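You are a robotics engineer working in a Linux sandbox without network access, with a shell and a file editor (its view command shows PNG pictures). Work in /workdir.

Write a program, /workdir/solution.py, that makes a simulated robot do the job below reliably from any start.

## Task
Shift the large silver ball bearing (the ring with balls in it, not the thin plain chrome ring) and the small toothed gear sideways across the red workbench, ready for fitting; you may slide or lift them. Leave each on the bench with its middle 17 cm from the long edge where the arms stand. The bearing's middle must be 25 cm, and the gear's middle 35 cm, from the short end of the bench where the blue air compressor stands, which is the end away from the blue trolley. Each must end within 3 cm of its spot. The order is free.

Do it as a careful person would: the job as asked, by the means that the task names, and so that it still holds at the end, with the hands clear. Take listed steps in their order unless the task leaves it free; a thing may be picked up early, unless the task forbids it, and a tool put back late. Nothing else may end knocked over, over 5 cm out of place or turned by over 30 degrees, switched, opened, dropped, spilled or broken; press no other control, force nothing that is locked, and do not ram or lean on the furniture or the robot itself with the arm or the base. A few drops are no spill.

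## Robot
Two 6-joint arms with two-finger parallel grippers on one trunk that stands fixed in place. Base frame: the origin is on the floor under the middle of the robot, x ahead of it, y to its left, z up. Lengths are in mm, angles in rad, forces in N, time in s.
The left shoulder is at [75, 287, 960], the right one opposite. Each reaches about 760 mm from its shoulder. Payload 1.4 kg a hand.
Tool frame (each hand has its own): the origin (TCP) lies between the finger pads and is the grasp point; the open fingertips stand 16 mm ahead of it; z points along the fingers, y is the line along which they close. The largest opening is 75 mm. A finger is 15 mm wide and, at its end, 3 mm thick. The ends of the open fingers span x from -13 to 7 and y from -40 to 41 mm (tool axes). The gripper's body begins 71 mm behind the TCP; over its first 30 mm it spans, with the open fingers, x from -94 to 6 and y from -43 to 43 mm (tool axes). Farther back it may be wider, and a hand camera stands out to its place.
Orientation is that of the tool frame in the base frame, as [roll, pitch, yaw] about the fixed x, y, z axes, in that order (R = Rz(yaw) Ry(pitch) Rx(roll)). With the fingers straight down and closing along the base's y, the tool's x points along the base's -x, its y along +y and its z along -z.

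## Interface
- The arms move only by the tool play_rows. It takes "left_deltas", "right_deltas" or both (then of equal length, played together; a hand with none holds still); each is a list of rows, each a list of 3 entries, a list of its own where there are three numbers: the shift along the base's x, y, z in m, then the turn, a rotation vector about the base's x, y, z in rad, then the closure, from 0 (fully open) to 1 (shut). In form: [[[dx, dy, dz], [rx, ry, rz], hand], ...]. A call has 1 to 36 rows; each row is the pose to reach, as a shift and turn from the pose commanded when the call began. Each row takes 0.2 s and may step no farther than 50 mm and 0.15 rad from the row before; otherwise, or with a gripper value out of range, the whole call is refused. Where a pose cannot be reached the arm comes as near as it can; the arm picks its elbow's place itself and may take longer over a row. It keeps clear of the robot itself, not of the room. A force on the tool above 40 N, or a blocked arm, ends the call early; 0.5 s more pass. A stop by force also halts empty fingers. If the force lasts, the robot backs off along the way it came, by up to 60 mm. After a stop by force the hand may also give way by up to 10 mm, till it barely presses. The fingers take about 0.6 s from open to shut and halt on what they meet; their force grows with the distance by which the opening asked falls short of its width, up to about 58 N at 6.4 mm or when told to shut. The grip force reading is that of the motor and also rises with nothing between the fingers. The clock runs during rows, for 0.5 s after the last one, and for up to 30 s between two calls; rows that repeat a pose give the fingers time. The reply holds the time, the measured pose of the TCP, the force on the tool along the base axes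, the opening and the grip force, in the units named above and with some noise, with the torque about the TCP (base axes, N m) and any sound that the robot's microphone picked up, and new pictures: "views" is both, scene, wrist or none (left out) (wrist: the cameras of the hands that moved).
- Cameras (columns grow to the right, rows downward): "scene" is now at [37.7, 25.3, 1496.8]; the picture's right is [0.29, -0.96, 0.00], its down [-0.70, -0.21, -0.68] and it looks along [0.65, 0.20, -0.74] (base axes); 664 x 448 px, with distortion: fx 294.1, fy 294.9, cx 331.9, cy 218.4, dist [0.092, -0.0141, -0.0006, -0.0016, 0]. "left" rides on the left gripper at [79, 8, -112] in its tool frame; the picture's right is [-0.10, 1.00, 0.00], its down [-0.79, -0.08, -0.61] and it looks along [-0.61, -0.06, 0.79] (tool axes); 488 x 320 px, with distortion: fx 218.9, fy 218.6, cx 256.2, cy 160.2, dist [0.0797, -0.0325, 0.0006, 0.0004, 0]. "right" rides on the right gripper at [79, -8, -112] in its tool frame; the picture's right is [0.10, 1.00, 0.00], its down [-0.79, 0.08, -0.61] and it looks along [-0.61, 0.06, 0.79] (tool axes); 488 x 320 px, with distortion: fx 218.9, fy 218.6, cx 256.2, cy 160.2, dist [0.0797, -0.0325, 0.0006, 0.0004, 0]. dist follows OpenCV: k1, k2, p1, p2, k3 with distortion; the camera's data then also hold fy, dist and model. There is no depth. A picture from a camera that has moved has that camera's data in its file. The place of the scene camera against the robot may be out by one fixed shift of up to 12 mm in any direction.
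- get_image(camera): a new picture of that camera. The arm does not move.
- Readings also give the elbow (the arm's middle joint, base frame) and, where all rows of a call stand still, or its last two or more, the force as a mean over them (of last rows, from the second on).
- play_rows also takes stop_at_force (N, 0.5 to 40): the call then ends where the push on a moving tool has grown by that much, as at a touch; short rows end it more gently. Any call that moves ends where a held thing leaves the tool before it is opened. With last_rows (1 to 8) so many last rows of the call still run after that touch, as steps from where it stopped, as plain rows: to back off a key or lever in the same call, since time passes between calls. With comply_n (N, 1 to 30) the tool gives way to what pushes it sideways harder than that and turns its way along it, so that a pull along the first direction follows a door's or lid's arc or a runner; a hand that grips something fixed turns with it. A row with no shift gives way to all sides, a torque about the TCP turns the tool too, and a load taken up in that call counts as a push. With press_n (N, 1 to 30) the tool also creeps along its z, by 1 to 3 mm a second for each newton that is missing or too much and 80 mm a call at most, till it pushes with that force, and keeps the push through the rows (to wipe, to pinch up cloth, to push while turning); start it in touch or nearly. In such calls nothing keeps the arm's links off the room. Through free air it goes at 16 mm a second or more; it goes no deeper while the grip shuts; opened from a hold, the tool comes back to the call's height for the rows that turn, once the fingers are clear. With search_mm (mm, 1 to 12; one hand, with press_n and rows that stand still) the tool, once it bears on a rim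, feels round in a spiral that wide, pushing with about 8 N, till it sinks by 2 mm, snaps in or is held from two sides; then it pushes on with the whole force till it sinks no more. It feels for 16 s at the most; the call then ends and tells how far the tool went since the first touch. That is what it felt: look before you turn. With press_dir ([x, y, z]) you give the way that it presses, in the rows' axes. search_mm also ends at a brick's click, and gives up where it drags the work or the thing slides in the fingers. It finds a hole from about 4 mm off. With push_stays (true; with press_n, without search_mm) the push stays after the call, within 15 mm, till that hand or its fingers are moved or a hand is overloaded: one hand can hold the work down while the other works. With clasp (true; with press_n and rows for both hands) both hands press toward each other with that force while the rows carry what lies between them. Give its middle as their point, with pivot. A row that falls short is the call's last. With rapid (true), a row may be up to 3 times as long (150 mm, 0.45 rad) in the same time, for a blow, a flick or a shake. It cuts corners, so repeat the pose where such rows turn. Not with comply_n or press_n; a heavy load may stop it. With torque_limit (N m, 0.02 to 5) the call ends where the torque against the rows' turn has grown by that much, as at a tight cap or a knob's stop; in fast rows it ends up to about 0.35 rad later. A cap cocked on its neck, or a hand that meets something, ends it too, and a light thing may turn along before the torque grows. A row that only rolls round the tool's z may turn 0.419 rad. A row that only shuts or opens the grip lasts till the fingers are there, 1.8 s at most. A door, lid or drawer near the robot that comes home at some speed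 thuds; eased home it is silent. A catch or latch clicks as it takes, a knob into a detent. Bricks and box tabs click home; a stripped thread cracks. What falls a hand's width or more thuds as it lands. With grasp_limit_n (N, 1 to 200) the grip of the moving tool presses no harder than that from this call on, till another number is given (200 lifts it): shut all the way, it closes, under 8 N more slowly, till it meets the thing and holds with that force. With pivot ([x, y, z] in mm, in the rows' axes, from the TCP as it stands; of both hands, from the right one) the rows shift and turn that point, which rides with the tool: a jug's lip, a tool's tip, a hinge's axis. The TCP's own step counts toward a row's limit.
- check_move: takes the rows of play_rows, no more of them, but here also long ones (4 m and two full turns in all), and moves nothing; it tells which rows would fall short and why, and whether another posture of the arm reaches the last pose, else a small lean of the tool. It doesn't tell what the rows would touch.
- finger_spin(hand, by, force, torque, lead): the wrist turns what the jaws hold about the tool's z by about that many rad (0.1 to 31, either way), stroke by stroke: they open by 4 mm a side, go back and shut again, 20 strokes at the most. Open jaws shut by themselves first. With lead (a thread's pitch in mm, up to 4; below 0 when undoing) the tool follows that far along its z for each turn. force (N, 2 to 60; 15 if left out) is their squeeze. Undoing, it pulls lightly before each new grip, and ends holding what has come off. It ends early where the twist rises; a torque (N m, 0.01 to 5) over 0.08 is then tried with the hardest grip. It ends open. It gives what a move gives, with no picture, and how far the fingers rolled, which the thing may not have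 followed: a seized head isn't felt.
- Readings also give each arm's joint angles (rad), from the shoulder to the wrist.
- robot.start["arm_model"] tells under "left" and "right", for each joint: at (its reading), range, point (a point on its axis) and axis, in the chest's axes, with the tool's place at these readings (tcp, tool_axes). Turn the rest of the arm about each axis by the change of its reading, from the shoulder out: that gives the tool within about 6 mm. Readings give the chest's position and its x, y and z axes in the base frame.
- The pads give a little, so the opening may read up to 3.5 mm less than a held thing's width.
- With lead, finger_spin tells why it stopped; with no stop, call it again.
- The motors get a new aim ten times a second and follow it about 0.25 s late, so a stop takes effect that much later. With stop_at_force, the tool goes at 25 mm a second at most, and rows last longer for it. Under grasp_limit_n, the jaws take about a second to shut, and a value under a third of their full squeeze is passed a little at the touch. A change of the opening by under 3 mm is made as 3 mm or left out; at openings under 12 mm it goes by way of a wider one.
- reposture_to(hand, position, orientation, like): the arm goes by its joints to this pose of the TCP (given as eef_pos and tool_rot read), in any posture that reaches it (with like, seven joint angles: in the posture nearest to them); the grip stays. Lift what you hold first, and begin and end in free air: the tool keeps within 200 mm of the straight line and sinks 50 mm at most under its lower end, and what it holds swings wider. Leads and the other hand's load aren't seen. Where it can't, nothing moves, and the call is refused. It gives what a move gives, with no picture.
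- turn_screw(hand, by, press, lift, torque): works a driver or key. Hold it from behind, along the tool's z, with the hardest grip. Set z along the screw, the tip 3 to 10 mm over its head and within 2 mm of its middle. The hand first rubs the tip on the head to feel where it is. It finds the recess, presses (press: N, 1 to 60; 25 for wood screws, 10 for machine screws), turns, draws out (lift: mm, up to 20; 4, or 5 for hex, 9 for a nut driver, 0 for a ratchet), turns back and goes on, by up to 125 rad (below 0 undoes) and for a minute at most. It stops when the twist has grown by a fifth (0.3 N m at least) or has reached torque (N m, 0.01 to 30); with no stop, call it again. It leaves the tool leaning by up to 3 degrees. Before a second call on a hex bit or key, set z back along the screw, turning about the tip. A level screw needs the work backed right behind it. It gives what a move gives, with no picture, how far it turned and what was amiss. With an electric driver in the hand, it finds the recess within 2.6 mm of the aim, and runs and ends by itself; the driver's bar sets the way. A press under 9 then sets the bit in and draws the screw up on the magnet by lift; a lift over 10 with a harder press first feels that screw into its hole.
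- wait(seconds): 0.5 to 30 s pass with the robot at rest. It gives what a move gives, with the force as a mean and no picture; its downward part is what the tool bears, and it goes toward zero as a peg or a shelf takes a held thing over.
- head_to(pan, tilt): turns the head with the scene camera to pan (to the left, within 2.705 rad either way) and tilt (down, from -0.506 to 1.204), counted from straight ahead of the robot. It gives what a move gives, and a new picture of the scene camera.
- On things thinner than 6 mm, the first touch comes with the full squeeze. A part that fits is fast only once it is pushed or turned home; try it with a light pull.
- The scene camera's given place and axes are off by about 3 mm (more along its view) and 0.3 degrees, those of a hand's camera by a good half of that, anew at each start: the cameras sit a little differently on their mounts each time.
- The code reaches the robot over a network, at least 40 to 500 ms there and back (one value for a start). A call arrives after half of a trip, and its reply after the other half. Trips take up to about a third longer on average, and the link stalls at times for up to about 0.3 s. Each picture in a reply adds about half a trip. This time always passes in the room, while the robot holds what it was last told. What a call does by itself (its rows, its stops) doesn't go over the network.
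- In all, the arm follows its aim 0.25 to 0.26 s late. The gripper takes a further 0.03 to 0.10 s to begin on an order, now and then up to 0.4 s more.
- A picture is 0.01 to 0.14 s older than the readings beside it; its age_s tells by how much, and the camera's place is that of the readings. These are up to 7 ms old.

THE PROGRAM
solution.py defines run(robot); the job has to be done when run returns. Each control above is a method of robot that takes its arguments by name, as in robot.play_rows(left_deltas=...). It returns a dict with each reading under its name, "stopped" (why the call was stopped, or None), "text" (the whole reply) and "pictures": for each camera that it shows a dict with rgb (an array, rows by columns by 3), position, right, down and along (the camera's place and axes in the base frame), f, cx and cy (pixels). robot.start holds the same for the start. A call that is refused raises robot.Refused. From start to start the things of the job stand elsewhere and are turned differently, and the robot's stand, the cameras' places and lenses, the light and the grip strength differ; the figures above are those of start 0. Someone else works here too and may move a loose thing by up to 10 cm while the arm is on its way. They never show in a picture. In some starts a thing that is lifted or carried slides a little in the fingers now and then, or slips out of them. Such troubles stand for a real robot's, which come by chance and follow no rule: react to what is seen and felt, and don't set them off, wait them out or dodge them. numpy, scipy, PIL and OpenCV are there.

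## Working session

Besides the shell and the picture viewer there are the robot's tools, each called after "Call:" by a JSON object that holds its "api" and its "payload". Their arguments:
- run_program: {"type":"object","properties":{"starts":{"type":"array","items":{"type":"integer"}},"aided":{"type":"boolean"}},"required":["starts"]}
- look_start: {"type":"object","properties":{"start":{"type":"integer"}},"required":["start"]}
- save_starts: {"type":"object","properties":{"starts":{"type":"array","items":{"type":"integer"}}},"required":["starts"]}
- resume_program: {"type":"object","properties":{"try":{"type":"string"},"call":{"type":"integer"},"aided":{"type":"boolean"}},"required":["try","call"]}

Start 0 reads:
t: 0.0
left_eef_pos: [257.9, 91.0, 1020.6]
left_tool_rot: [-3.14, 0.005, 3.14]
left_wrist_force: [0.3, 0.9, -0.5]
left_ft_torque: [-0.02, 0.0, 0.04]
left_grip_width: 75.0
left_grip_force: 0.1
left_joint angles: [0.714, 0.19, 0.0, 1.452, 1.492, 1.574, 0.712]
left_elbow: [113.0, 254.1, 1219.0]
right_eef_pos: [261.4, -461.8, 1018.3]
right_tool_rot: [-3.13, 0.0, 3.14]
right_wrist_force: [0.2, -0.8, 0.5]
right_ft_torque: [0.0, -0.02, 0.0]
right_grip_width: 75.0
right_grip_force: 0.0
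right_joint angles: [-0.578, 0.086, 0.0, 1.583, 1.466, 1.581, -0.578]
right_elbow: [96.1, -323.0, 1223.1]
chest position: [0.2, 0.1, 960.0]
chest axes: [[1.0, 0.0004, 0.0], [-0.0004, 1.0, 0.0], [0.0, 0.0, 1.0]]
head pan, tilt: [0.293, 0.827]
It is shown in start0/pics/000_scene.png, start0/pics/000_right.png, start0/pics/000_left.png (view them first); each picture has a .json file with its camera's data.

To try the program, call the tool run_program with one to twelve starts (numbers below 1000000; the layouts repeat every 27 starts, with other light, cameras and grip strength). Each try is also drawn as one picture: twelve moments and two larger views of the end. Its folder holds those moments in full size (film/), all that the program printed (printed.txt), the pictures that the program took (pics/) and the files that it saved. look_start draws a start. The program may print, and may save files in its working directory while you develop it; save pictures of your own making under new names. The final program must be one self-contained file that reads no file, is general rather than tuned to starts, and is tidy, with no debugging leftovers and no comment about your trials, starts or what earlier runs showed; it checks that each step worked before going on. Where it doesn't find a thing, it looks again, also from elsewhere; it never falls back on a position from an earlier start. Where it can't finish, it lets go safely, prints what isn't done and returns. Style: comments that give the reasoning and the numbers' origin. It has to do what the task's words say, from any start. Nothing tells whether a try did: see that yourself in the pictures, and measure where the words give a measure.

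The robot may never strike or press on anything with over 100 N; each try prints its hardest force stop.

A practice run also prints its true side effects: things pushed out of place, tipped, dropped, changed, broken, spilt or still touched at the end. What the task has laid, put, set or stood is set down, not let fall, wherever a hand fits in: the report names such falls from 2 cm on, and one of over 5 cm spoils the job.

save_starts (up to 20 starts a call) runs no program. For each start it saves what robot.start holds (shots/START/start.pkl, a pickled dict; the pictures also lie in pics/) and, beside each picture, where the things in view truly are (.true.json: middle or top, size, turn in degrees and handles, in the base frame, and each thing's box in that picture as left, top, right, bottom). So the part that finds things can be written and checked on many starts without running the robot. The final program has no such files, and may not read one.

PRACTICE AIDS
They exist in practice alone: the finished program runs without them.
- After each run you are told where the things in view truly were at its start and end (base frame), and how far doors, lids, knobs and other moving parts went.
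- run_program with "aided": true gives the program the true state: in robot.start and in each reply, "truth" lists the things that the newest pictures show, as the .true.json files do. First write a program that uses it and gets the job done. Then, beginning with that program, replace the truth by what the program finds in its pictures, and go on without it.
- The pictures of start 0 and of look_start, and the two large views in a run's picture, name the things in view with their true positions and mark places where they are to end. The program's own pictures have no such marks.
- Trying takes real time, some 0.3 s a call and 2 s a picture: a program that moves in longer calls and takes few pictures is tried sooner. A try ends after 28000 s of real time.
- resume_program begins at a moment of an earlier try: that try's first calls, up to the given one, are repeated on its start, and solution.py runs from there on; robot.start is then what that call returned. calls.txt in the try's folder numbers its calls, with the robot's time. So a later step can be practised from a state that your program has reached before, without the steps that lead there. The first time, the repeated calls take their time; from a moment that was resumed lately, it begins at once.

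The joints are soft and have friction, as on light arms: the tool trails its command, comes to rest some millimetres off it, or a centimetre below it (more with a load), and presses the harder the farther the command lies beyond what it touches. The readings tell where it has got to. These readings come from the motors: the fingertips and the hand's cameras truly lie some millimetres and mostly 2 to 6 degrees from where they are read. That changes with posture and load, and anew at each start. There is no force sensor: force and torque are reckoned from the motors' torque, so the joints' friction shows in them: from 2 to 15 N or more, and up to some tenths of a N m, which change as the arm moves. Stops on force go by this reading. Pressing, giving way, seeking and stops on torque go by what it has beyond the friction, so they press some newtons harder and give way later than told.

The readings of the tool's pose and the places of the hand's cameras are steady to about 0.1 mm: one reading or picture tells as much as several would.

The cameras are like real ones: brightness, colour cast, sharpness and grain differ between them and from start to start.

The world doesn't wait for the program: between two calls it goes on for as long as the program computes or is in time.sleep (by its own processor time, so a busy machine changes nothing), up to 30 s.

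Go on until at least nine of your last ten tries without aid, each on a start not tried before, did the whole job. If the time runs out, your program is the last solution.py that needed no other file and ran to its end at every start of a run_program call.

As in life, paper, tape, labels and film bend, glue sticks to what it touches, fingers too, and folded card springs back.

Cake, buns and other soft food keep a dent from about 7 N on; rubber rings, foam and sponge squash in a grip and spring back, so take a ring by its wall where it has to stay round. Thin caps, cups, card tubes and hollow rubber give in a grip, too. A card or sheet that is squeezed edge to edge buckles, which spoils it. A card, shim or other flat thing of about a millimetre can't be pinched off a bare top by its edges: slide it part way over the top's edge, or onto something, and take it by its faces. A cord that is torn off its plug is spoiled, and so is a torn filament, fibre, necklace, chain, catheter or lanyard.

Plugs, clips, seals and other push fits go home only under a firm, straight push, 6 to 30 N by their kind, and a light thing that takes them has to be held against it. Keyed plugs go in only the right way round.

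```bash
cd /workdir; ls -laR . | head -50; cat start0/pics/*.json; nproc; python3 -c "import cv2, numpy, scipy; print(cv2.__version__, numpy.__version__, scipy.__version__)"; pip list 2>/dev/null
```

```text
.:
total 16
drwxr-xr-x  4 agent agent 4096 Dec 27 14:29 .
drwxr-xr-x 22 root  root  4096 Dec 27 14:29 ..
drwxr-xr-x  2 agent agent 4096 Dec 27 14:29 pics
drwxr-xr-x  3 agent agent 4096 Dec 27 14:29 start0

./pics:
total 8
drwxr-xr-x 2 agent agent 4096 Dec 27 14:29 .
drwxr-xr-x 4 agent agent 4096 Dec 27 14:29 ..

./start0:
total 12
drwxr-xr-x 3 agent agent 4096 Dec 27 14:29 .
drwxr-xr-x 4 agent agent 4096 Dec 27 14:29 ..
drwxr-xr-x 2 agent agent 4096 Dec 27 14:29 pics

./start0/pics:
total 920
drwxr-xr-x 2 agent agent   4096 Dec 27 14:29 .
drwxr-xr-x 3 agent agent   4096 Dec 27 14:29 ..
-rw-r--r-- 1 agent agent    273 Jan  1  1970 000_left.json
-rw-r--r-- 1 agent agent 241451 Jan  1  1970 000_left.png
-rw-r--r-- 1 agent agent    276 Jan  1  1970 000_right.json
-rw-r--r-- 1 agent agent 207952 Jan  1  1970 000_right.png
-rw-r--r-- 1 agent agent    272 Jan  1  1970 000_scene.json
-rw-r--r-- 1 agent agent 467685 Jan  1  1970 000_scene.png
{"position": [177.8, 99.0, 1132.4], "right": [0.0994, 0.9951, 0.001], "down": [0.7832, -0.0787, 0.6168], "along": [0.6138, -0.0605, -0.7871], "f": 218.9, "cx": 256.2, "cy": 160.2, "fy": 218.6, "dist": [0.0797, -0.0325, 0.0006, 0.0004, 0], "model": "radial", "age_s": 0.033}{"position": [182.8, -468.7, 1130.7], "right": [-0.0958, 0.9954, -0.0104], "down": [0.7869, 0.0821, 0.6115], "along": [0.6095, 0.0505, -0.7911], "f": 218.9, "cx": 256.2, "cy": 160.2, "fy": 218.6, "dist": [0.0797, -0.0325, 0.0006, 0.0004, 0], "model": "radial", "age_s": 0.015}{"position": [37.7, 25.3, 1496.8], "right": [0.2902, -0.957, 0.0], "down": [-0.7047, -0.2137, -0.6766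], "along": [0.6475, 0.1963, -0.7363], "f": 294.1, "cx": 331.9, "cy": 218.4, "fy": 294.9, "dist": [0.092, -0.0141, -0.0006, -0.0016, 0], "model": "radial", "age_s": 0.048}2
4.12.0 2.3.5 1.16.1
```

View /workdir/start0/pics/000_scene.png

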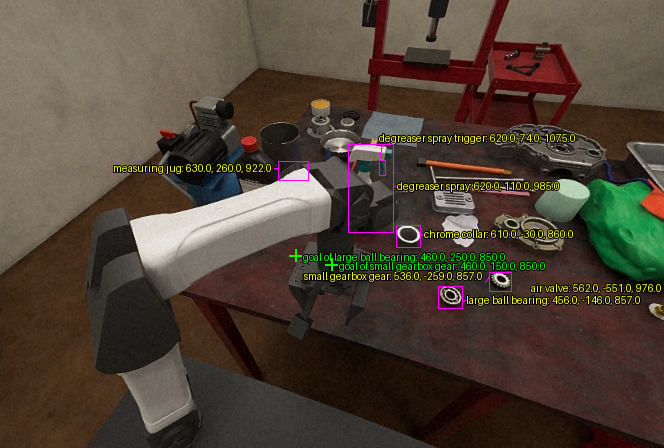

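View /workdir/start0/pics/000_left.png

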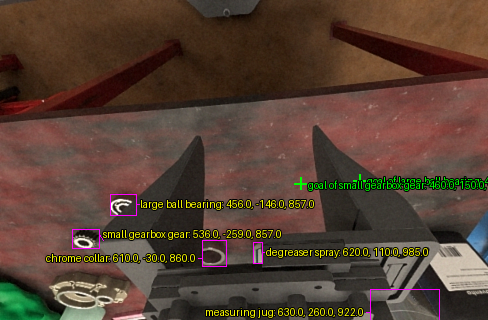

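View /workdir/start0/pics/000_right.png

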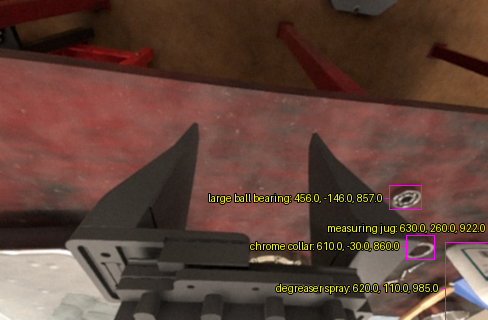

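Call:
{"api": "save_starts", "payload": {"starts": [0,1,2,3,4,5,6,7,8,9,10,11,12,13,14,15,16,17,18,19]}}

```text
shots/0: start.pkl, pics/000_scene.true.json, pics/000_right.true.json, pics/000_left.true.json
shots/1: start.pkl, pics/000_scene.true.json, pics/000_right.true.json, pics/000_left.true.json
shots/2: start.pkl, pics/000_scene.true.json, pics/000_right.true.json, pics/000_left.true.json
shots/3: start.pkl, pics/000_scene.true.json, pics/000_right.true.json, pics/000_left.true.json
shots/4: start.pkl, pics/000_scene.true.json, pics/000_right.true.json, pics/000_left.true.json
shots/5: start.pkl, pics/000_scene.true.json, pics/000_right.true.json, pics/000_left.true.json
shots/6: start.pkl, pics/000_scene.true.json, pics/000_right.true.json, pics/000_left.true.json
shots/7: start.pkl, pics/000_scene.true.json, pics/000_right.true.json, pics/000_left.true.json
shots/8: start.pkl, pics/000_scene.true.json, pics/000_right.true.json, pics/000_left.true.json
shots/9: start.pkl, pics/000_scene.true.json, pics/000_right.true.json, pics/000_left.true.json
shots/10: start.pkl, pics/000_scene.true.json, pics/000_right.true.json, pics/000_left.true.json
shots/11: start.pkl, pics/000_scene.true.json, pics/000_right.true.json, pics/000_left.true.json
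shots/12: start.pkl, pics/000_scene.true.json, pics/000_right.true.json, pics/000_left.true.json
shots/13: start.pkl, pics/000_scene.true.json, pics/000_right.true.json, pics/000_left.true.json
shots/14: start.pkl, pics/000_scene.true.json, pics/000_right.true.json, pics/000_left.true.json
shots/15: start.pkl, pics/000_scene.true.json, pics/000_right.true.json, pics/000_left.true.json
shots/16: start.pkl, pics/000_scene.true.json, pics/000_right.true.json, pics/000_left.true.json
shots/17: start.pkl, pics/000_scene.true.json, pics/000_right.true.json, pics/000_left.true.json
shots/18: start.pkl, pics/000_scene.true.json, pics/000_right.true.json, pics/000_left.true.json
shots/19: start.pkl, pics/000_scene.true.json, pics/000_right.true.json, pics/000_left.true.json
```

Call:
{"api": "look_start", "payload": {"start": 1}}

```text
t: 0.0
left_eef_pos: [258.2, 85.5, 1021.0]
left_tool_rot: [-3.133, 0.0, 3.14]
left_wrist_force: [0.1, -0.2, 0.8]
left_ft_torque: [0.0, 0.02, 0.01]
left_grip_width: 75.0
left_grip_force: 0.0
left_joint angles: [0.721, 0.204, 0.0, 1.436, 1.494, 1.564, 0.719]
left_elbow: [115.0, 251.0, 1217.9]
right_eef_pos: [297.5, -148.8, 1020.4]
right_tool_rot: [3.133, 0.0, 3.14]
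right_wrist_force: [0.1, -0.7, 0.0]
right_ft_torque: [0.02, -0.01, -0.01]
right_grip_width: 75.0
right_grip_force: 0.0
right_joint angles: [0.489, 0.19, 0.0, 1.456, 1.492, 1.564, 0.49]
right_elbow: [121.9, -267.0, 1219.0]
chest position: [-0.1, -0.1, 960.2]
chest axes: [[1.0, 0.0004, 0.0], [-0.0004, 1.0, 0.0], [0.0, 0.0, 1.0]]
head pan, tilt: [0.044, 1.169]
pictures: runs/002_start1/pics/000_scene.png, runs/002_start1/pics/000_right.png, runs/002_start1/pics/000_left.png
```

Call:
{"api": "save_starts", "payload": {"starts": [20,21,22,23,24,25,26,27,28,29,30,31,32,33,34,35,36,37,38,39]}}

```text
shots/20: start.pkl, pics/000_scene.true.json, pics/000_right.true.json, pics/000_left.true.json
shots/21: start.pkl, pics/000_scene.true.json, pics/000_right.true.json, pics/000_left.true.json
shots/22: start.pkl, pics/000_scene.true.json, pics/000_right.true.json, pics/000_left.true.json
shots/23: start.pkl, pics/000_scene.true.json, pics/000_right.true.json, pics/000_left.true.json
shots/24: start.pkl, pics/000_scene.true.json, pics/000_right.true.json, pics/000_left.true.json
shots/25: start.pkl, pics/000_scene.true.json, pics/000_right.true.json, pics/000_left.true.json
shots/26: start.pkl, pics/000_scene.true.json, pics/000_right.true.json, pics/000_left.true.json
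shots/27: start.pkl, pics/000_scene.true.json, pics/000_right.true.json, pics/000_left.true.json
shots/28: start.pkl, pics/000_scene.true.json, pics/000_right.true.json, pics/000_left.true.json
shots/29: start.pkl, pics/000_scene.true.json, pics/000_right.true.json, pics/000_left.true.json
shots/30: start.pkl, pics/000_scene.true.json, pics/000_right.true.json, pics/000_left.true.json
shots/31: start.pkl, pics/000_scene.true.json, pics/000_right.true.json, pics/000_left.true.json
shots/32: start.pkl, pics/000_scene.true.json, pics/000_right.true.json, pics/000_left.true.json
shots/33: start.pkl, pics/000_scene.true.json, pics/000_right.true.json, pics/000_left.true.json
shots/34: start.pkl, pics/000_scene.true.json, pics/000_right.true.json, pics/000_left.true.json
shots/35: start.pkl, pics/000_scene.true.json, pics/000_right.true.json, pics/000_left.true.json
shots/36: start.pkl, pics/000_scene.true.json, pics/000_right.true.json, pics/000_left.true.json
shots/37: start.pkl, pics/000_scene.true.json, pics/000_right.true.json, pics/000_left.true.json
shots/38: start.pkl, pics/000_scene.true.json, pics/000_right.true.json, pics/000_left.true.json
shots/39: start.pkl, pics/000_scene.true.json, pics/000_right.true.json, pics/000_left.true.json
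```

View /workdir/runs/002_start1/pics/000_scene.png

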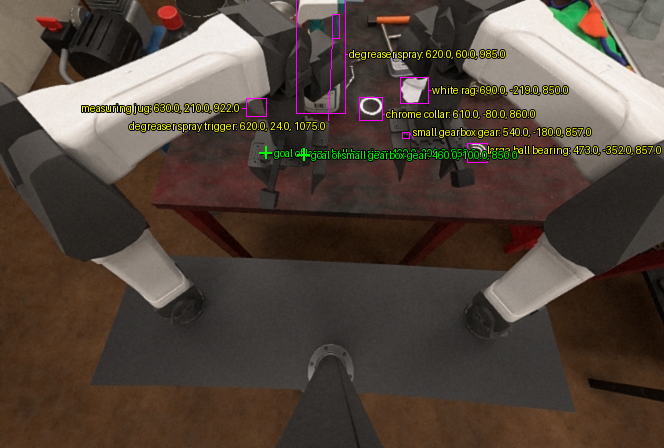

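```bash
cd /workdir; ls -R shots/0 runs; cat shots/0/pics/000_scene.true.json; echo; python3 -c "
import pickle
s=pickle.load(open('shots/0/start.pkl','rb'))
for k,v in s.items():
    if k=='pictures':
        for c,p in v.items(): print(c,{a:(b if a!='rgb' else b.shape) for a,b in p.items()})
    else: print(repr(k),repr(v))
"
```

```text
runs:
002_start1

runs/002_start1:
pics

runs/002_start1/pics:
000_left.json
000_left.png
000_right.json
000_right.png
000_scene.json
000_scene.png

shots/0:
pics
start.pkl

shots/0/pics:
000_left.json
000_left.png
000_left.true.json
000_right.json
000_right.png
000_right.true.json
000_scene.json
000_scene.png
000_scene.true.json
{"time_s": 0.0, "things": [{"name": "large ball bearing", "centre": [456.0, -146.0, 857.0], "size": [47.0, 47.0, 14.0], "yaw": 167.0, "tilt": 0, "foot_top_z": [850.0, 864.0], "box": [438, 286, 462, 308]}, {"name": "red workbench", "top": [655.0, -275.0, 850.0], "size": [1540.0, 720.0], "yaw": 90.0}, {"name": "small gearbox gear", "centre": [536.0, -259.0, 857.0], "size": [42.0, 42.0, 14.0], "yaw": -155.0, "tilt": 0, "foot_top_z": [850.0, 864.0], "box": [489, 272, 511, 291]}, {"name": "air valve", "centre": [562.0, -551.0, 976.0], "handles": [[562.0, -550.0, 998.0]], "moves": "turns", "axis": [0.0, 1.0, 0.0], "pivot": [562.0, -555.0, 950.0], "now": 0.0, "shut_open": [0.0, 90.0], "box": [680, 281, 687, 290]}, {"name": "degreaser spray trigger", "centre": [620.0, 74.0, 1075.0], "handles": [[620.0, 67.0, 1070.0]], "moves": "turns", "axis": [1.0, 0.0, 0.0], "pivot": [620.0, 78.0, 1098.0], "now": -0.0, "shut_open": [0.0, 20.0], "box": [379, 160, 385, 175]}, {"name": "degreaser spray", "centre": [620.0, 110.0, 985.0], "size": [111.0, 58.0, 270.0], "yaw": 90.0, "tilt": 0, "foot_top_z": [850.0, 1120.0], "box": [348, 144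, 393, 232]}, {"name": "chrome collar", "centre": [610.0, -30.0, 860.0], "size": [62.0, 62.0, 20.0], "yaw": 90.0, "tilt": 0, "foot_top_z": [850.0, 870.0], "box": [396, 225, 420, 247]}, {"name": "measuring jug", "centre": [630.0, 260.0, 922.0], "size": [173.0, 120.0, 145.0], "yaw": -70.0, "tilt": 0, "foot_top_z": [850.0, 995.0], "handles": [[657.0, 185.0, 930.0]], "box": [278, 161, 308, 180]}]}
'stopped' None
'text' 't: 0.0\nleft_eef_pos: [257.9, 91.0, 1020.6]\nleft_tool_rot: [-3.14, 0.005, 3.14]\nleft_wrist_force: [0.3, 0.9, -0.5]\nleft_ft_torque: [-0.02, 0.0, 0.04]\nleft_grip_width: 75.0\nleft_grip_force: 0.1\nleft_joint angles: [0.714, 0.19, 0.0, 1.452, 1.492, 1.574, 0.712]\nleft_elbow: [113.0, 254.1, 1219.0]\nright_eef_pos: [261.4, -461.8, 1018.3]\nright_tool_rot: [-3.13, 0.0, 3.14]\nright_wrist_force: [0.2, -0.8, 0.5]\nright_ft_torque: [0.0, -0.02, 0.0]\nright_grip_width: 75.0\nright_grip_force: 0.0\nright_joint angles: [-0.578, 0.086, 0.0, 1.583, 1.466, 1.581, -0.578]\nright_elbow: [96.1, -323.0, 1223.1]\nchest position: [0.2, 0.1, 960.0]\nchest axes: [[1.0, 0.0004, 0.0], [-0.0004, 1.0, 0.0], [0.0, 0.0, 1.0]]\nhead pan, tilt: [0.293, 0.827]'
't' 0.0
'left_eef_pos' [257.9, 91.0, 1020.6]
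'left_tool_rot' [-3.14, 0.005, 3.14]
'left_wrist_force' [0.3, 0.9, -0.5]
'left_ft_torque' [-0.02, 0.0, 0.04]
'left_grip_width' 75.0
'left_grip_force' 0.1
'left_joint angles' [0.714, 0.19, 0.0, 1.452, 1.492, 1.574, 0.712]
'left_elbow' [113.0, 254.1, 1219.0]
'right_eef_pos' [261.4, -461.8, 1018.3]
'right_tool_rot' [-3.13, 0.0, 3.14]
'right_wrist_force' [0.2, -0.8, 0.5]
'right_ft_torque' [0.0, -0.02, 0.0]
'right_grip_width' 75.0
'right_grip_force' 0.0
'right_joint angles' [-0.578, 0.086, 0.0, 1.583, 1.466, 1.581, -0.578]
'right_elbow' [96.1, -323.0, 1223.1]
'chest position' [0.2, 0.1, 960.0]
'chest axes' [[1.0, 0.0004, 0.0], [-0.0004, 1.0, 0.0], [0.0, 0.0, 1.0]]
'head pan, tilt' [0.293, 0.827]
scene {'position': array([  37.7,   25.3, 1496.8]), 'right': array([ 0.2902, -0.957 ,  0.    ]), 'down': array([-0.7047, -0.2137, -0.6766]), 'along': array([ 0.6475,  0.1963, -0.7363]), 'f': 294.1, 'cx': 331.9, 'cy': 218.4, 'fy': 294.9, 'dist': array([ 0.092 , -0.0141, -0.0006, -0.0016,  0.    ]), 'model': 'radial', 'age_s': 0.048, 'rgb': (448, 664, 3)}
right {'position': array([ 182.8, -468.7, 1130.7]), 'right': array([-0.0958,  0.9954, -0.0104]), 'down': array([0.7869, 0.0821, 0.6115]), 'along': array([ 0.6095,  0.0505, -0.7911]), 'f': 218.9, 'cx': 256.2, 'cy': 160.2, 'fy': 218.6, 'dist': array([ 0.0797, -0.0325,  0.0006,  0.0004,  0.    ]), 'model': 'radial', 'age_s': 0.015, 'rgb': (320, 488, 3)}
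left {'position': array([ 177.8,   99. , 1132.4]), 'right': array([0.0994, 0.9951, 0.001 ]), 'down': array([ 0.7832, -0.0787,  0.6168]), 'along': array([ 0.6138, -0.0605, -0.7871]), 'f': 218.9, 'cx': 256.2, 'cy': 160.2, 'fy': 218.6, 'dist': array([ 0.0797, -0.0325,  0.0006,  0.0004,  0.    ]), 'model': 'radial', 'age_s': 0.033, 'rgb': (320, 488, 3)}
'arm_model' {'left': {'at': [0.71419, 0.19094, 0.0, 1.45299, 1.49278, 1.57376, 0.71227], 'range': [[-2.58309, 3.01942], [-1.53589, 2.05949], [0.0, 0.0], [0.03491, 3.05433], [-1.53589, 1.53589], [0.03491, 3.10669], [-2.05949, 2.05949]], 'point': [[60.0, 300.0, -40.9], [75.1, 286.9, 0.0], [75.1, 286.9, 0.0], [112.9, 254.1, 259.2], [300.9, 91.2, 301.2], [331.0, 65.1, 227.4], [301.4, 90.9, 191.9]], 'axis': [[0.0, 0.0, -1.0], [0.655, 0.7557, 0.0], [0.0, 0.0, 0.0], [0.655, 0.7557, 0.0], [0.655, 0.7557, 0.0], [0.7556, -0.655, 0.005], [-0.0058, 0.001, 1.0]], 'slides': [False, False, False, False, False, False, False], 'tcp': [258.1, 90.9, 60.6], 'tool_axes': [[-1.0, 0.0019, -0.0058], [0.0019, 1.0, -0.001], [0.0058, -0.001, -1.0]]}, 'right': {'at': [-0.57858, 0.08604, 0.0, 1.58371, 1.46573, 1.58057, -0.57701], 'range': [[-2.58309, 3.01942], [-1.53589, 2.05949], [0.0, 0.0], [0.03491, 3.05433], [-1.53589, 1.53589], [0.03491, 3.10669], [-2.05949, 2.05949]], 'point': [[60.0, -300.0, -40.9], [76.8, -310.9, 0.0], [76.8, -310.9, 0.0], [95.7, -323.3, 263.0], [304.8, -459.9, 298.5], [338.3, -481.7, 224.8], [305.2, -460.6, 189.3]], 'axis': [[0.0, 0.0, 1.0], [0.5468, 0.8373, 0.0], [0.0, 0.0, 0.0], [0.5468, 0.8373, 0.0], [0.5468, 0.8373, 0.0], [-0.8372, 0.5468, -0.0062], [-0.0002, -0.0116, -0.9999]], 'slides': [False, False, False, False, False, False, False], 'tcp': [261.2, -462.0, 58.3], 'tool_axes': [[-1.0, 0.0015, 0.0002], [0.0015, 0.9999, -0.0117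], [-0.0002, -0.0116, -0.9999]]}}
```

```bash
cd /workdir; cat > tab.py <<'E'
import json,pickle,glob
for s in range(40):
    th={}
    for c in ['scene','left','right']:
        for t in json.load(open(f'shots/{s}/pics/000_{c}.true.json'))['things']:
            th[t['name']]=t
    st=pickle.load(open(f'shots/{s}/start.pkl','rb'))
    g=lambda n: th.get(n,{}).get('centre')
    b=th.get('red workbench',{})
    print(s,'bench',b.get('top'),b.get('yaw'),b.get('size'),'B',g('large ball bearing'),'G',g('small gearbox gear'),'C',g('chrome collar'),'S',g('degreaser spray'),'J',g('measuring jug'))
    print('     L',st['left_eef_pos'],'R',st['right_eef_pos'],st['head pan, tilt'], [ (n,th[n].get('centre')) for n in th if n not in ('red workbench','large ball bearing','small gearbox gear','chrome collar','degreaser spray','measuring jug','degreaser spray trigger')])
E
python3 tab.py
python3 - <<'E'
import cv2,numpy as np
for k in range(3):
    ims=[cv2.imread(f'/workdir/shots/{s}/pics/000_scene.png') for s in range(9*k,9*k+9)]
    cv2.imwrite(f'/workdir/m{k}.png',np.vstack([np.hstack(ims[i*3:i*3+3]) for i in range(3)]))
E
```

```text
0 bench [655.0, -275.0, 850.0] 90.0 [1540.0, 720.0] B [456.0, -146.0, 857.0] G [536.0, -259.0, 857.0] C [610.0, -30.0, 860.0] S [620.0, 110.0, 985.0] J [630.0, 260.0, 922.0]
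     L [257.9, 91.0, 1020.6] R [261.4, -461.8, 1018.3] [0.293, 0.827] [('air valve', [562.0, -551.0, 976.0])]
1 bench [655.0, -325.0, 850.0] 90.0 [1540.0, 720.0] B [473.0, -352.0, 857.0] G [540.0, -180.0, 857.0] C [610.0, -80.0, 860.0] S [620.0, 60.0, 985.0] J [630.0, 210.0, 922.0]
     L [258.2, 85.5, 1021.0] R [297.5, -148.8, 1020.4] [0.044, 1.169] [('white rag', [690.0, -219.0, 850.0])]
2 bench [655.0, -275.0, 850.0] 90.0 [1540.0, 720.0] B [422.0, -260.0, 857.0] G [463.0, -349.0, 857.0] C [610.0, -30.0, 860.0] S [620.0, 110.0, 985.0] J [630.0, 260.0, 922.0]
     L [261.0, 84.3, 1020.2] R [242.9, -485.7, 1022.4] [0.037, 0.845] [('air valve', [562.0, -551.0, 976.0])]
3 bench [755.0, -375.0, 850.0] 90.0 [1540.0, 720.0] B [508.0, -389.0, 857.0] G [576.0, -341.0, 857.0] C None S None J None
     L [264.0, 65.0, 1021.2] R [283.1, -174.7, 1019.9] [-0.002, 0.981] []
4 bench [655.0, -275.0, 850.0] 90.0 [1540.0, 720.0] B [446.0, -252.0, 857.0] G [532.0, -223.0, 857.0] C [610.0, -30.0, 860.0] S [620.0, 110.0, 985.0] J [630.0, 260.0, 922.0]
     L [257.4, 93.0, 1020.2] R [255.5, -468.7, 1019.3] [0.175, 1.089] [('air valve', [562.0, -551.0, 976.0])]
5 bench [655.0, -275.0, 850.0] 90.0 [1540.0, 720.0] B [453.0, -216.0, 857.0] G [479.0, -348.0, 857.0] C [610.0, -30.0, 860.0] S [620.0, 110.0, 985.0] J [630.0, 260.0, 922.0]
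     L [263.9, 71.9, 1020.4] R [247.7, -479.8, 1017.8] [0.199, 1.084] [('air valve', [562.0, -551.0, 976.0])]
6 bench None None None B [378.0, -254.0, 857.0] G [452.0, -341.0, 857.0] C [660.0, -130.0, 860.0] S [670.0, 10.0, 985.0] J [680.0, 160.0, 922.0]
     L [306.5, 300.8, 1019.4] R [284.6, -172.4, 1020.3] [0.161, 1.04] [('lid', [670.0, 320.0, 1065.0]), ('motor oil bottle', [670.0, 320.0, 961.0])]
7 bench [705.0, -325.0, 850.0] 90.0 [1540.0, 720.0] B [498.0, -341.0, 857.0] G [420.0, -328.0, 857.0] C None S [670.0, 60.0, 985.0] J [680.0, 210.0, 922.0]
     L [263.1, 75.6, 1020.6] R [230.3, -501.5, 1019.5] [0.038, 1.033] [('air valve', [612.0, -601.0, 976.0])]
8 bench [655.0, -375.0, 850.0] 90.0 [1540.0, 720.0] B [486.0, -265.0, 857.0] G [498.0, -359.0, 857.0] C None S [620.0, 10.0, 985.0] J [630.0, 160.0, 922.0]
     L [305.7, 299.7, 1019.6] R [222.7, -502.1, 1018.5] [0.103, 0.843] [('lid', [620.0, 320.0, 1065.0]), ('motor oil bottle', [620.0, 320.0, 961.0])]
9 bench [655.0, -275.0, 850.0] 90.0 [1540.0, 720.0] B [507.0, -145.0, 857.0] G [485.0, -275.0, 857.0] C [610.0, -30.0, 860.0] S [620.0, 110.0, 985.0] J [630.0, 260.0, 922.0]
     L [254.6, 95.9, 1020.3] R [259.4, -462.8, 1018.1] [0.25, 0.941] [('air valve', [562.0, -551.0, 976.0])]
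10 bench [655.0, -275.0, 850.0] 90.0 [1540.0, 720.0] B [447.0, -126.0, 857.0] G [447.0, -262.0, 857.0] C [610.0, -30.0, 860.0] S [620.0, 110.0, 985.0] J [630.0, 260.0, 922.0]
     L [253.2, 104.6, 1020.2] R [262.8, -460.4, 1018.4] [0.168, 0.941] [('air valve', [562.0, -551.0, 976.0])]
11 bench [755.0, -375.0, 850.0] 90.0 [1540.0, 720.0] B [478.0, -350.0, 857.0] G [622.0, -380.0, 857.0] C None S None J None
     L [305.7, 300.7, 1020.1] R [220.6, -510.6, 1019.6] [-0.164, 0.92] [('lid', [720.0, 320.0, 1065.0]), ('motor oil bottle', [720.0, 320.0, 961.0])]
12 bench [705.0, -375.0, 850.0] 90.0 [1540.0, 720.0] B [432.0, -346.0, 857.0] G [555.0, -357.0, 857.0] C None S None J [680.0, 160.0, 922.0]
     L [306.4, 297.8, 1020.8] R [218.2, -510.7, 1021.3] [0.145, 0.824] [('lid', [670.0, 320.0, 1065.0]), ('motor oil bottle', [670.0, 320.0, 961.0]), ('air valve', [612.0, -651.0, 976.0])]
13 bench [655.0, -325.0, 850.0] 90.0 [1540.0, 720.0] B [350.0, -176.0, 857.0] G [448.0, -204.0, 857.0] C [610.0, -80.0, 860.0] S [620.0, 60.0, 985.0] J [630.0, 210.0, 922.0]
     L [249.5, 108.5, 1020.2] R [298.5, -155.6, 1023.2] [0.0, 0.817] [('white rag', [690.0, -219.0, 850.0])]
14 bench [705.0, -325.0, 850.0] 90.0 [1540.0, 720.0] B [426.0, -232.0, 857.0] G [503.0, -347.0, 857.0] C [660.0, -80.0, 860.0] S [670.0, 60.0, 985.0] J None
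     L [267.6, 56.6, 1020.4] R [238.3, -489.1, 1018.7] [0.188, 0.88] [('air valve', [612.0, -601.0, 976.0])]
15 bench [655.0, -375.0, 850.0] 90.0 [1540.0, 720.0] B [420.0, -399.0, 857.0] G [456.0, -247.0, 857.0] C None S [620.0, 10.0, 985.0] J [630.0, 160.0, 922.0]
     L [306.0, 300.9, 1020.1] R [216.8, -509.3, 1019.1] [0.122, 0.846] [('lid', [620.0, 320.0, 1065.0]), ('motor oil bottle', [620.0, 320.0, 961.0]), ('air valve', [562.0, -651.0, 976.0])]
16 bench [655.0, -275.0, 850.0] 90.0 [1540.0, 720.0] B [313.0, -193.0, 857.0] G [473.0, -246.0, 857.0] C [610.0, -30.0, 860.0] S [620.0, 110.0, 985.0] J [630.0, 260.0, 922.0]
     L [255.2, 98.6, 1020.1] R [257.4, -465.5, 1018.7] [0.298, 1.028] [('air valve', [562.0, -551.0, 976.0])]
17 bench [705.0, -325.0, 850.0] 90.0 [1540.0, 720.0] B [526.0, -198.0, 857.0] G [454.0, -284.0, 857.0] C None S [670.0, 60.0, 985.0] J [680.0, 210.0, 922.0]
     L [252.3, 101.5, 1020.7] R [247.1, -480.2, 1019.1] [0.058, 0.969] [('air valve', [612.0, -601.0, 976.0])]
18 bench [655.0, -275.0, 850.0] 90.0 [1540.0, 720.0] B [472.0, -149.0, 857.0] G [395.0, -150.0, 857.0] C [610.0, -30.0, 860.0] S [620.0, 110.0, 985.0] J [630.0, 260.0, 922.0]
     L [296.7, 154.6, 1020.5] R [271.6, -451.1, 1018.0] [0.25, 0.859] [('air valve', [562.0, -551.0, 976.0]), ('lid', [620.0, 420.0, 1065.0]), ('motor oil bottle', [620.0, 420.0, 961.0])]
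19 bench [705.0, -325.0, 850.0] 90.0 [1540.0, 720.0] B [364.0, -190.0, 857.0] G [468.0, -290.0, 857.0] C None S [670.0, 60.0, 985.0] J [680.0, 210.0, 922.0]
     L [259.3, 81.9, 1021.1] R [247.0, -482.9, 1018.8] [0.084, 0.979] [('air valve', [612.0, -601.0, 976.0])]
20 bench [655.0, -275.0, 850.0] 90.0 [1540.0, 720.0] B [330.0, -222.0, 857.0] G [528.0, -207.0, 857.0] C [610.0, -30.0, 860.0] S [620.0, 110.0, 985.0] J [630.0, 260.0, 922.0]
     L [251.6, 101.9, 1020.4] R [300.1, -143.3, 1020.6] [0.325, 1.094] [('white rag', [690.0, -169.0, 850.0])]
21 bench [655.0, -275.0, 850.0] 90.0 [1540.0, 720.0] B [321.0, -148.0, 857.0] G [366.0, -256.0, 857.0] C [610.0, -30.0, 860.0] S [620.0, 110.0, 985.0] J [630.0, 260.0, 922.0]
     L [255.5, 98.0, 1020.1] R [253.8, -102.0, 1019.8] [0.323, 1.096] []
22 bench [655.0, -275.0, 850.0] 90.0 [1540.0, 720.0] B [435.0, -193.0, 857.0] G [492.0, -263.0, 857.0] C [610.0, -30.0, 860.0] S [620.0, 110.0, 985.0] J [630.0, 260.0, 922.0]
     L [301.0, 144.9, 1020.3] R [256.4, -467.0, 1018.3] [0.122, 0.955] [('air valve', [562.0, -551.0, 976.0]), ('lid', [620.0, 420.0, 1065.0]), ('motor oil bottle', [620.0, 420.0, 961.0])]
23 bench [705.0, -325.0, 850.0] 90.0 [1540.0, 720.0] B [546.0, -181.0, 857.0] G [478.0, -371.0, 857.0] C [660.0, -80.0, 860.0] S [670.0, 60.0, 985.0] J [680.0, 210.0, 922.0]
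     L [265.3, 60.7, 1021.3] R [282.2, -177.2, 1020.3] [0.023, 0.845] []
24 bench [705.0, -325.0, 850.0] 90.0 [1540.0, 720.0] B [481.0, -189.0, 857.0] G [568.0, -171.0, 857.0] C None S [670.0, 60.0, 985.0] J [680.0, 210.0, 922.0]
     L [297.9, 148.7, 1020.9] R [255.9, -466.0, 1018.1] [0.394, 1.145] [('motor oil bottle', [670.0, 370.0, 961.0])]
25 bench [655.0, -275.0, 850.0] 90.0 [1540.0, 720.0] B [389.0, -200.0, 857.0] G [491.0, -280.0, 857.0] C [610.0, -30.0, 860.0] S [620.0, 110.0, 985.0] J [630.0, 260.0, 922.0]
     L [302.6, 141.0, 1020.6] R [297.7, -148.7, 1020.4] [0.353, 1.098] [('white rag', [690.0, -169.0, 850.0]), ('lid', [620.0, 420.0, 1065.0]), ('motor oil bottle', [620.0, 420.0, 961.0])]
26 bench [655.0, -275.0, 850.0] 90.0 [1540.0, 720.0] B [459.0, -121.0, 857.0] G [531.0, -255.0, 857.0] C [610.0, -30.0, 860.0] S [620.0, 110.0, 985.0] J [630.0, 260.0, 922.0]
     L [294.3, 156.0, 1020.5] R [263.4, -459.0, 1018.8] [0.192, 1.161] [('air valve', [562.0, -551.0, 976.0]), ('motor oil bottle', [620.0, 420.0, 961.0])]
27 bench [655.0, -275.0, 850.0] 90.0 [1540.0, 720.0] B [456.0, -146.0, 857.0] G [536.0, -259.0, 857.0] C [610.0, -30.0, 860.0] S [620.0, 110.0, 985.0] J [630.0, 260.0, 922.0]
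     L [293.3, 160.3, 1020.6] R [261.5, -461.7, 1018.3] [0.178, 0.857] [('air valve', [562.0, -551.0, 976.0]), ('lid', [620.0, 420.0, 1065.0]), ('motor oil bottle', [620.0, 420.0, 961.0])]
28 bench [655.0, -325.0, 850.0] 90.0 [1540.0, 720.0] B [473.0, -352.0, 857.0] G [540.0, -180.0, 857.0] C [610.0, -80.0, 860.0] S [620.0, 60.0, 985.0] J [630.0, 210.0, 922.0]
     L [261.0, 77.5, 1021.2] R [295.2, -153.3, 1020.4] [0.093, 0.799] [('white rag', [690.0, -219.0, 850.0])]
29 bench [655.0, -275.0, 850.0] 90.0 [1540.0, 720.0] B [422.0, -260.0, 857.0] G [463.0, -349.0, 857.0] C [610.0, -30.0, 860.0] S [620.0, 110.0, 985.0] J [630.0, 260.0, 922.0]
     L [262.7, 73.2, 1021.0] R [243.6, -484.7, 1018.5] [0.204, 0.873] [('air valve', [562.0, -551.0, 976.0])]
30 bench [755.0, -375.0, 850.0] 90.0 [1540.0, 720.0] B [508.0, -389.0, 857.0] G [576.0, -341.0, 857.0] C None S None J None
     L [306.4, 299.7, 1020.1] R [220.4, -509.0, 1019.5] [0.038, 0.81] [('lid', [720.0, 320.0, 1065.0]), ('motor oil bottle', [720.0, 320.0, 961.0])]
31 bench [655.0, -275.0, 850.0] 90.0 [1540.0, 720.0] B [446.0, -252.0, 857.0] G [532.0, -223.0, 857.0] C [610.0, -30.0, 860.0] S [620.0, 110.0, 985.0] J [630.0, 260.0, 922.0]
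     L [254.6, 99.7, 1020.4] R [257.9, -472.5, 1019.0] [0.202, 0.901] [('air valve', [562.0, -551.0, 976.0])]
32 bench [655.0, -275.0, 850.0] 90.0 [1540.0, 720.0] B [453.0, -216.0, 857.0] G [479.0, -348.0, 857.0] C [610.0, -30.0, 860.0] S [620.0, 110.0, 985.0] J [630.0, 260.0, 922.0]
     L [264.0, 71.6, 1020.3] R [248.1, -480.7, 1018.1] [0.255, 1.178] [('air valve', [562.0, -551.0, 976.0])]
33 bench [705.0, -375.0, 850.0] 90.0 [1540.0, 720.0] B [378.0, -254.0, 857.0] G [452.0, -341.0, 857.0] C [660.0, -130.0, 860.0] S [670.0, 10.0, 985.0] J [680.0, 160.0, 922.0]
     L [264.1, 71.7, 1021.0] R [320.7, -229.1, 1020.4] [-0.016, 0.834] []
34 bench [705.0, -325.0, 850.0] 90.0 [1540.0, 720.0] B [498.0, -341.0, 857.0] G [420.0, -328.0, 857.0] C None S [670.0, 60.0, 985.0] J [680.0, 210.0, 922.0]
     L [306.0, 302.6, 1020.3] R [229.9, -501.3, 1019.5] [0.258, 1.134] [('lid', [670.0, 370.0, 1065.0]), ('motor oil bottle', [670.0, 370.0, 961.0]), ('air valve', [612.0, -601.0, 976.0])]
35 bench [655.0, -375.0, 850.0] 90.0 [1540.0, 720.0] B [486.0, -265.0, 857.0] G [498.0, -359.0, 857.0] C None S [620.0, 10.0, 985.0] J [630.0, 160.0, 922.0]
     L [305.8, 301.3, 1020.1] R [224.3, -506.3, 1019.5] [-0.007, 1.093] [('lid', [620.0, 320.0, 1065.0]), ('motor oil bottle', [620.0, 320.0, 961.0]), ('air valve', [562.0, -651.0, 976.0])]
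36 bench [655.0, -275.0, 850.0] 90.0 [1540.0, 720.0] B [507.0, -145.0, 857.0] G [485.0, -275.0, 857.0] C [610.0, -30.0, 860.0] S [620.0, 110.0, 985.0] J [630.0, 260.0, 922.0]
     L [301.2, 141.9, 1020.5] R [259.8, -463.3, 1018.4] [0.101, 1.157] [('air valve', [562.0, -551.0, 976.0]), ('lid', [620.0, 420.0, 1065.0]), ('motor oil bottle', [620.0, 420.0, 961.0])]
37 bench [655.0, -275.0, 850.0] 90.0 [1540.0, 720.0] B [447.0, -126.0, 857.0] G [447.0, -262.0, 857.0] C [610.0, -30.0, 860.0] S [620.0, 110.0, 985.0] J [630.0, 260.0, 922.0]
     L [258.0, 91.4, 1020.6] R [263.3, -460.7, 1018.9] [0.344, 0.988] []
38 bench [755.0, -375.0, 850.0] 90.0 [1540.0, 720.0] B [478.0, -350.0, 857.0] G [622.0, -380.0, 857.0] C None S None J None
     L [264.9, 70.9, 1020.8] R [220.2, -508.2, 1019.5] [0.199, 0.813] []
39 bench [705.0, -375.0, 850.0] 90.0 [1540.0, 720.0] B [432.0, -346.0, 857.0] G [555.0, -357.0, 857.0] C None S None J [680.0, 160.0, 922.0]
     L [306.3, 303.4, 1020.5] R [218.2, -509.9, 1019.5] [-0.052, 1.004] [('lid', [670.0, 320.0, 1065.0]), ('motor oil bottle', [670.0, 320.0, 961.0]), ('air valve', [612.0, -651.0, 976.0])]
```

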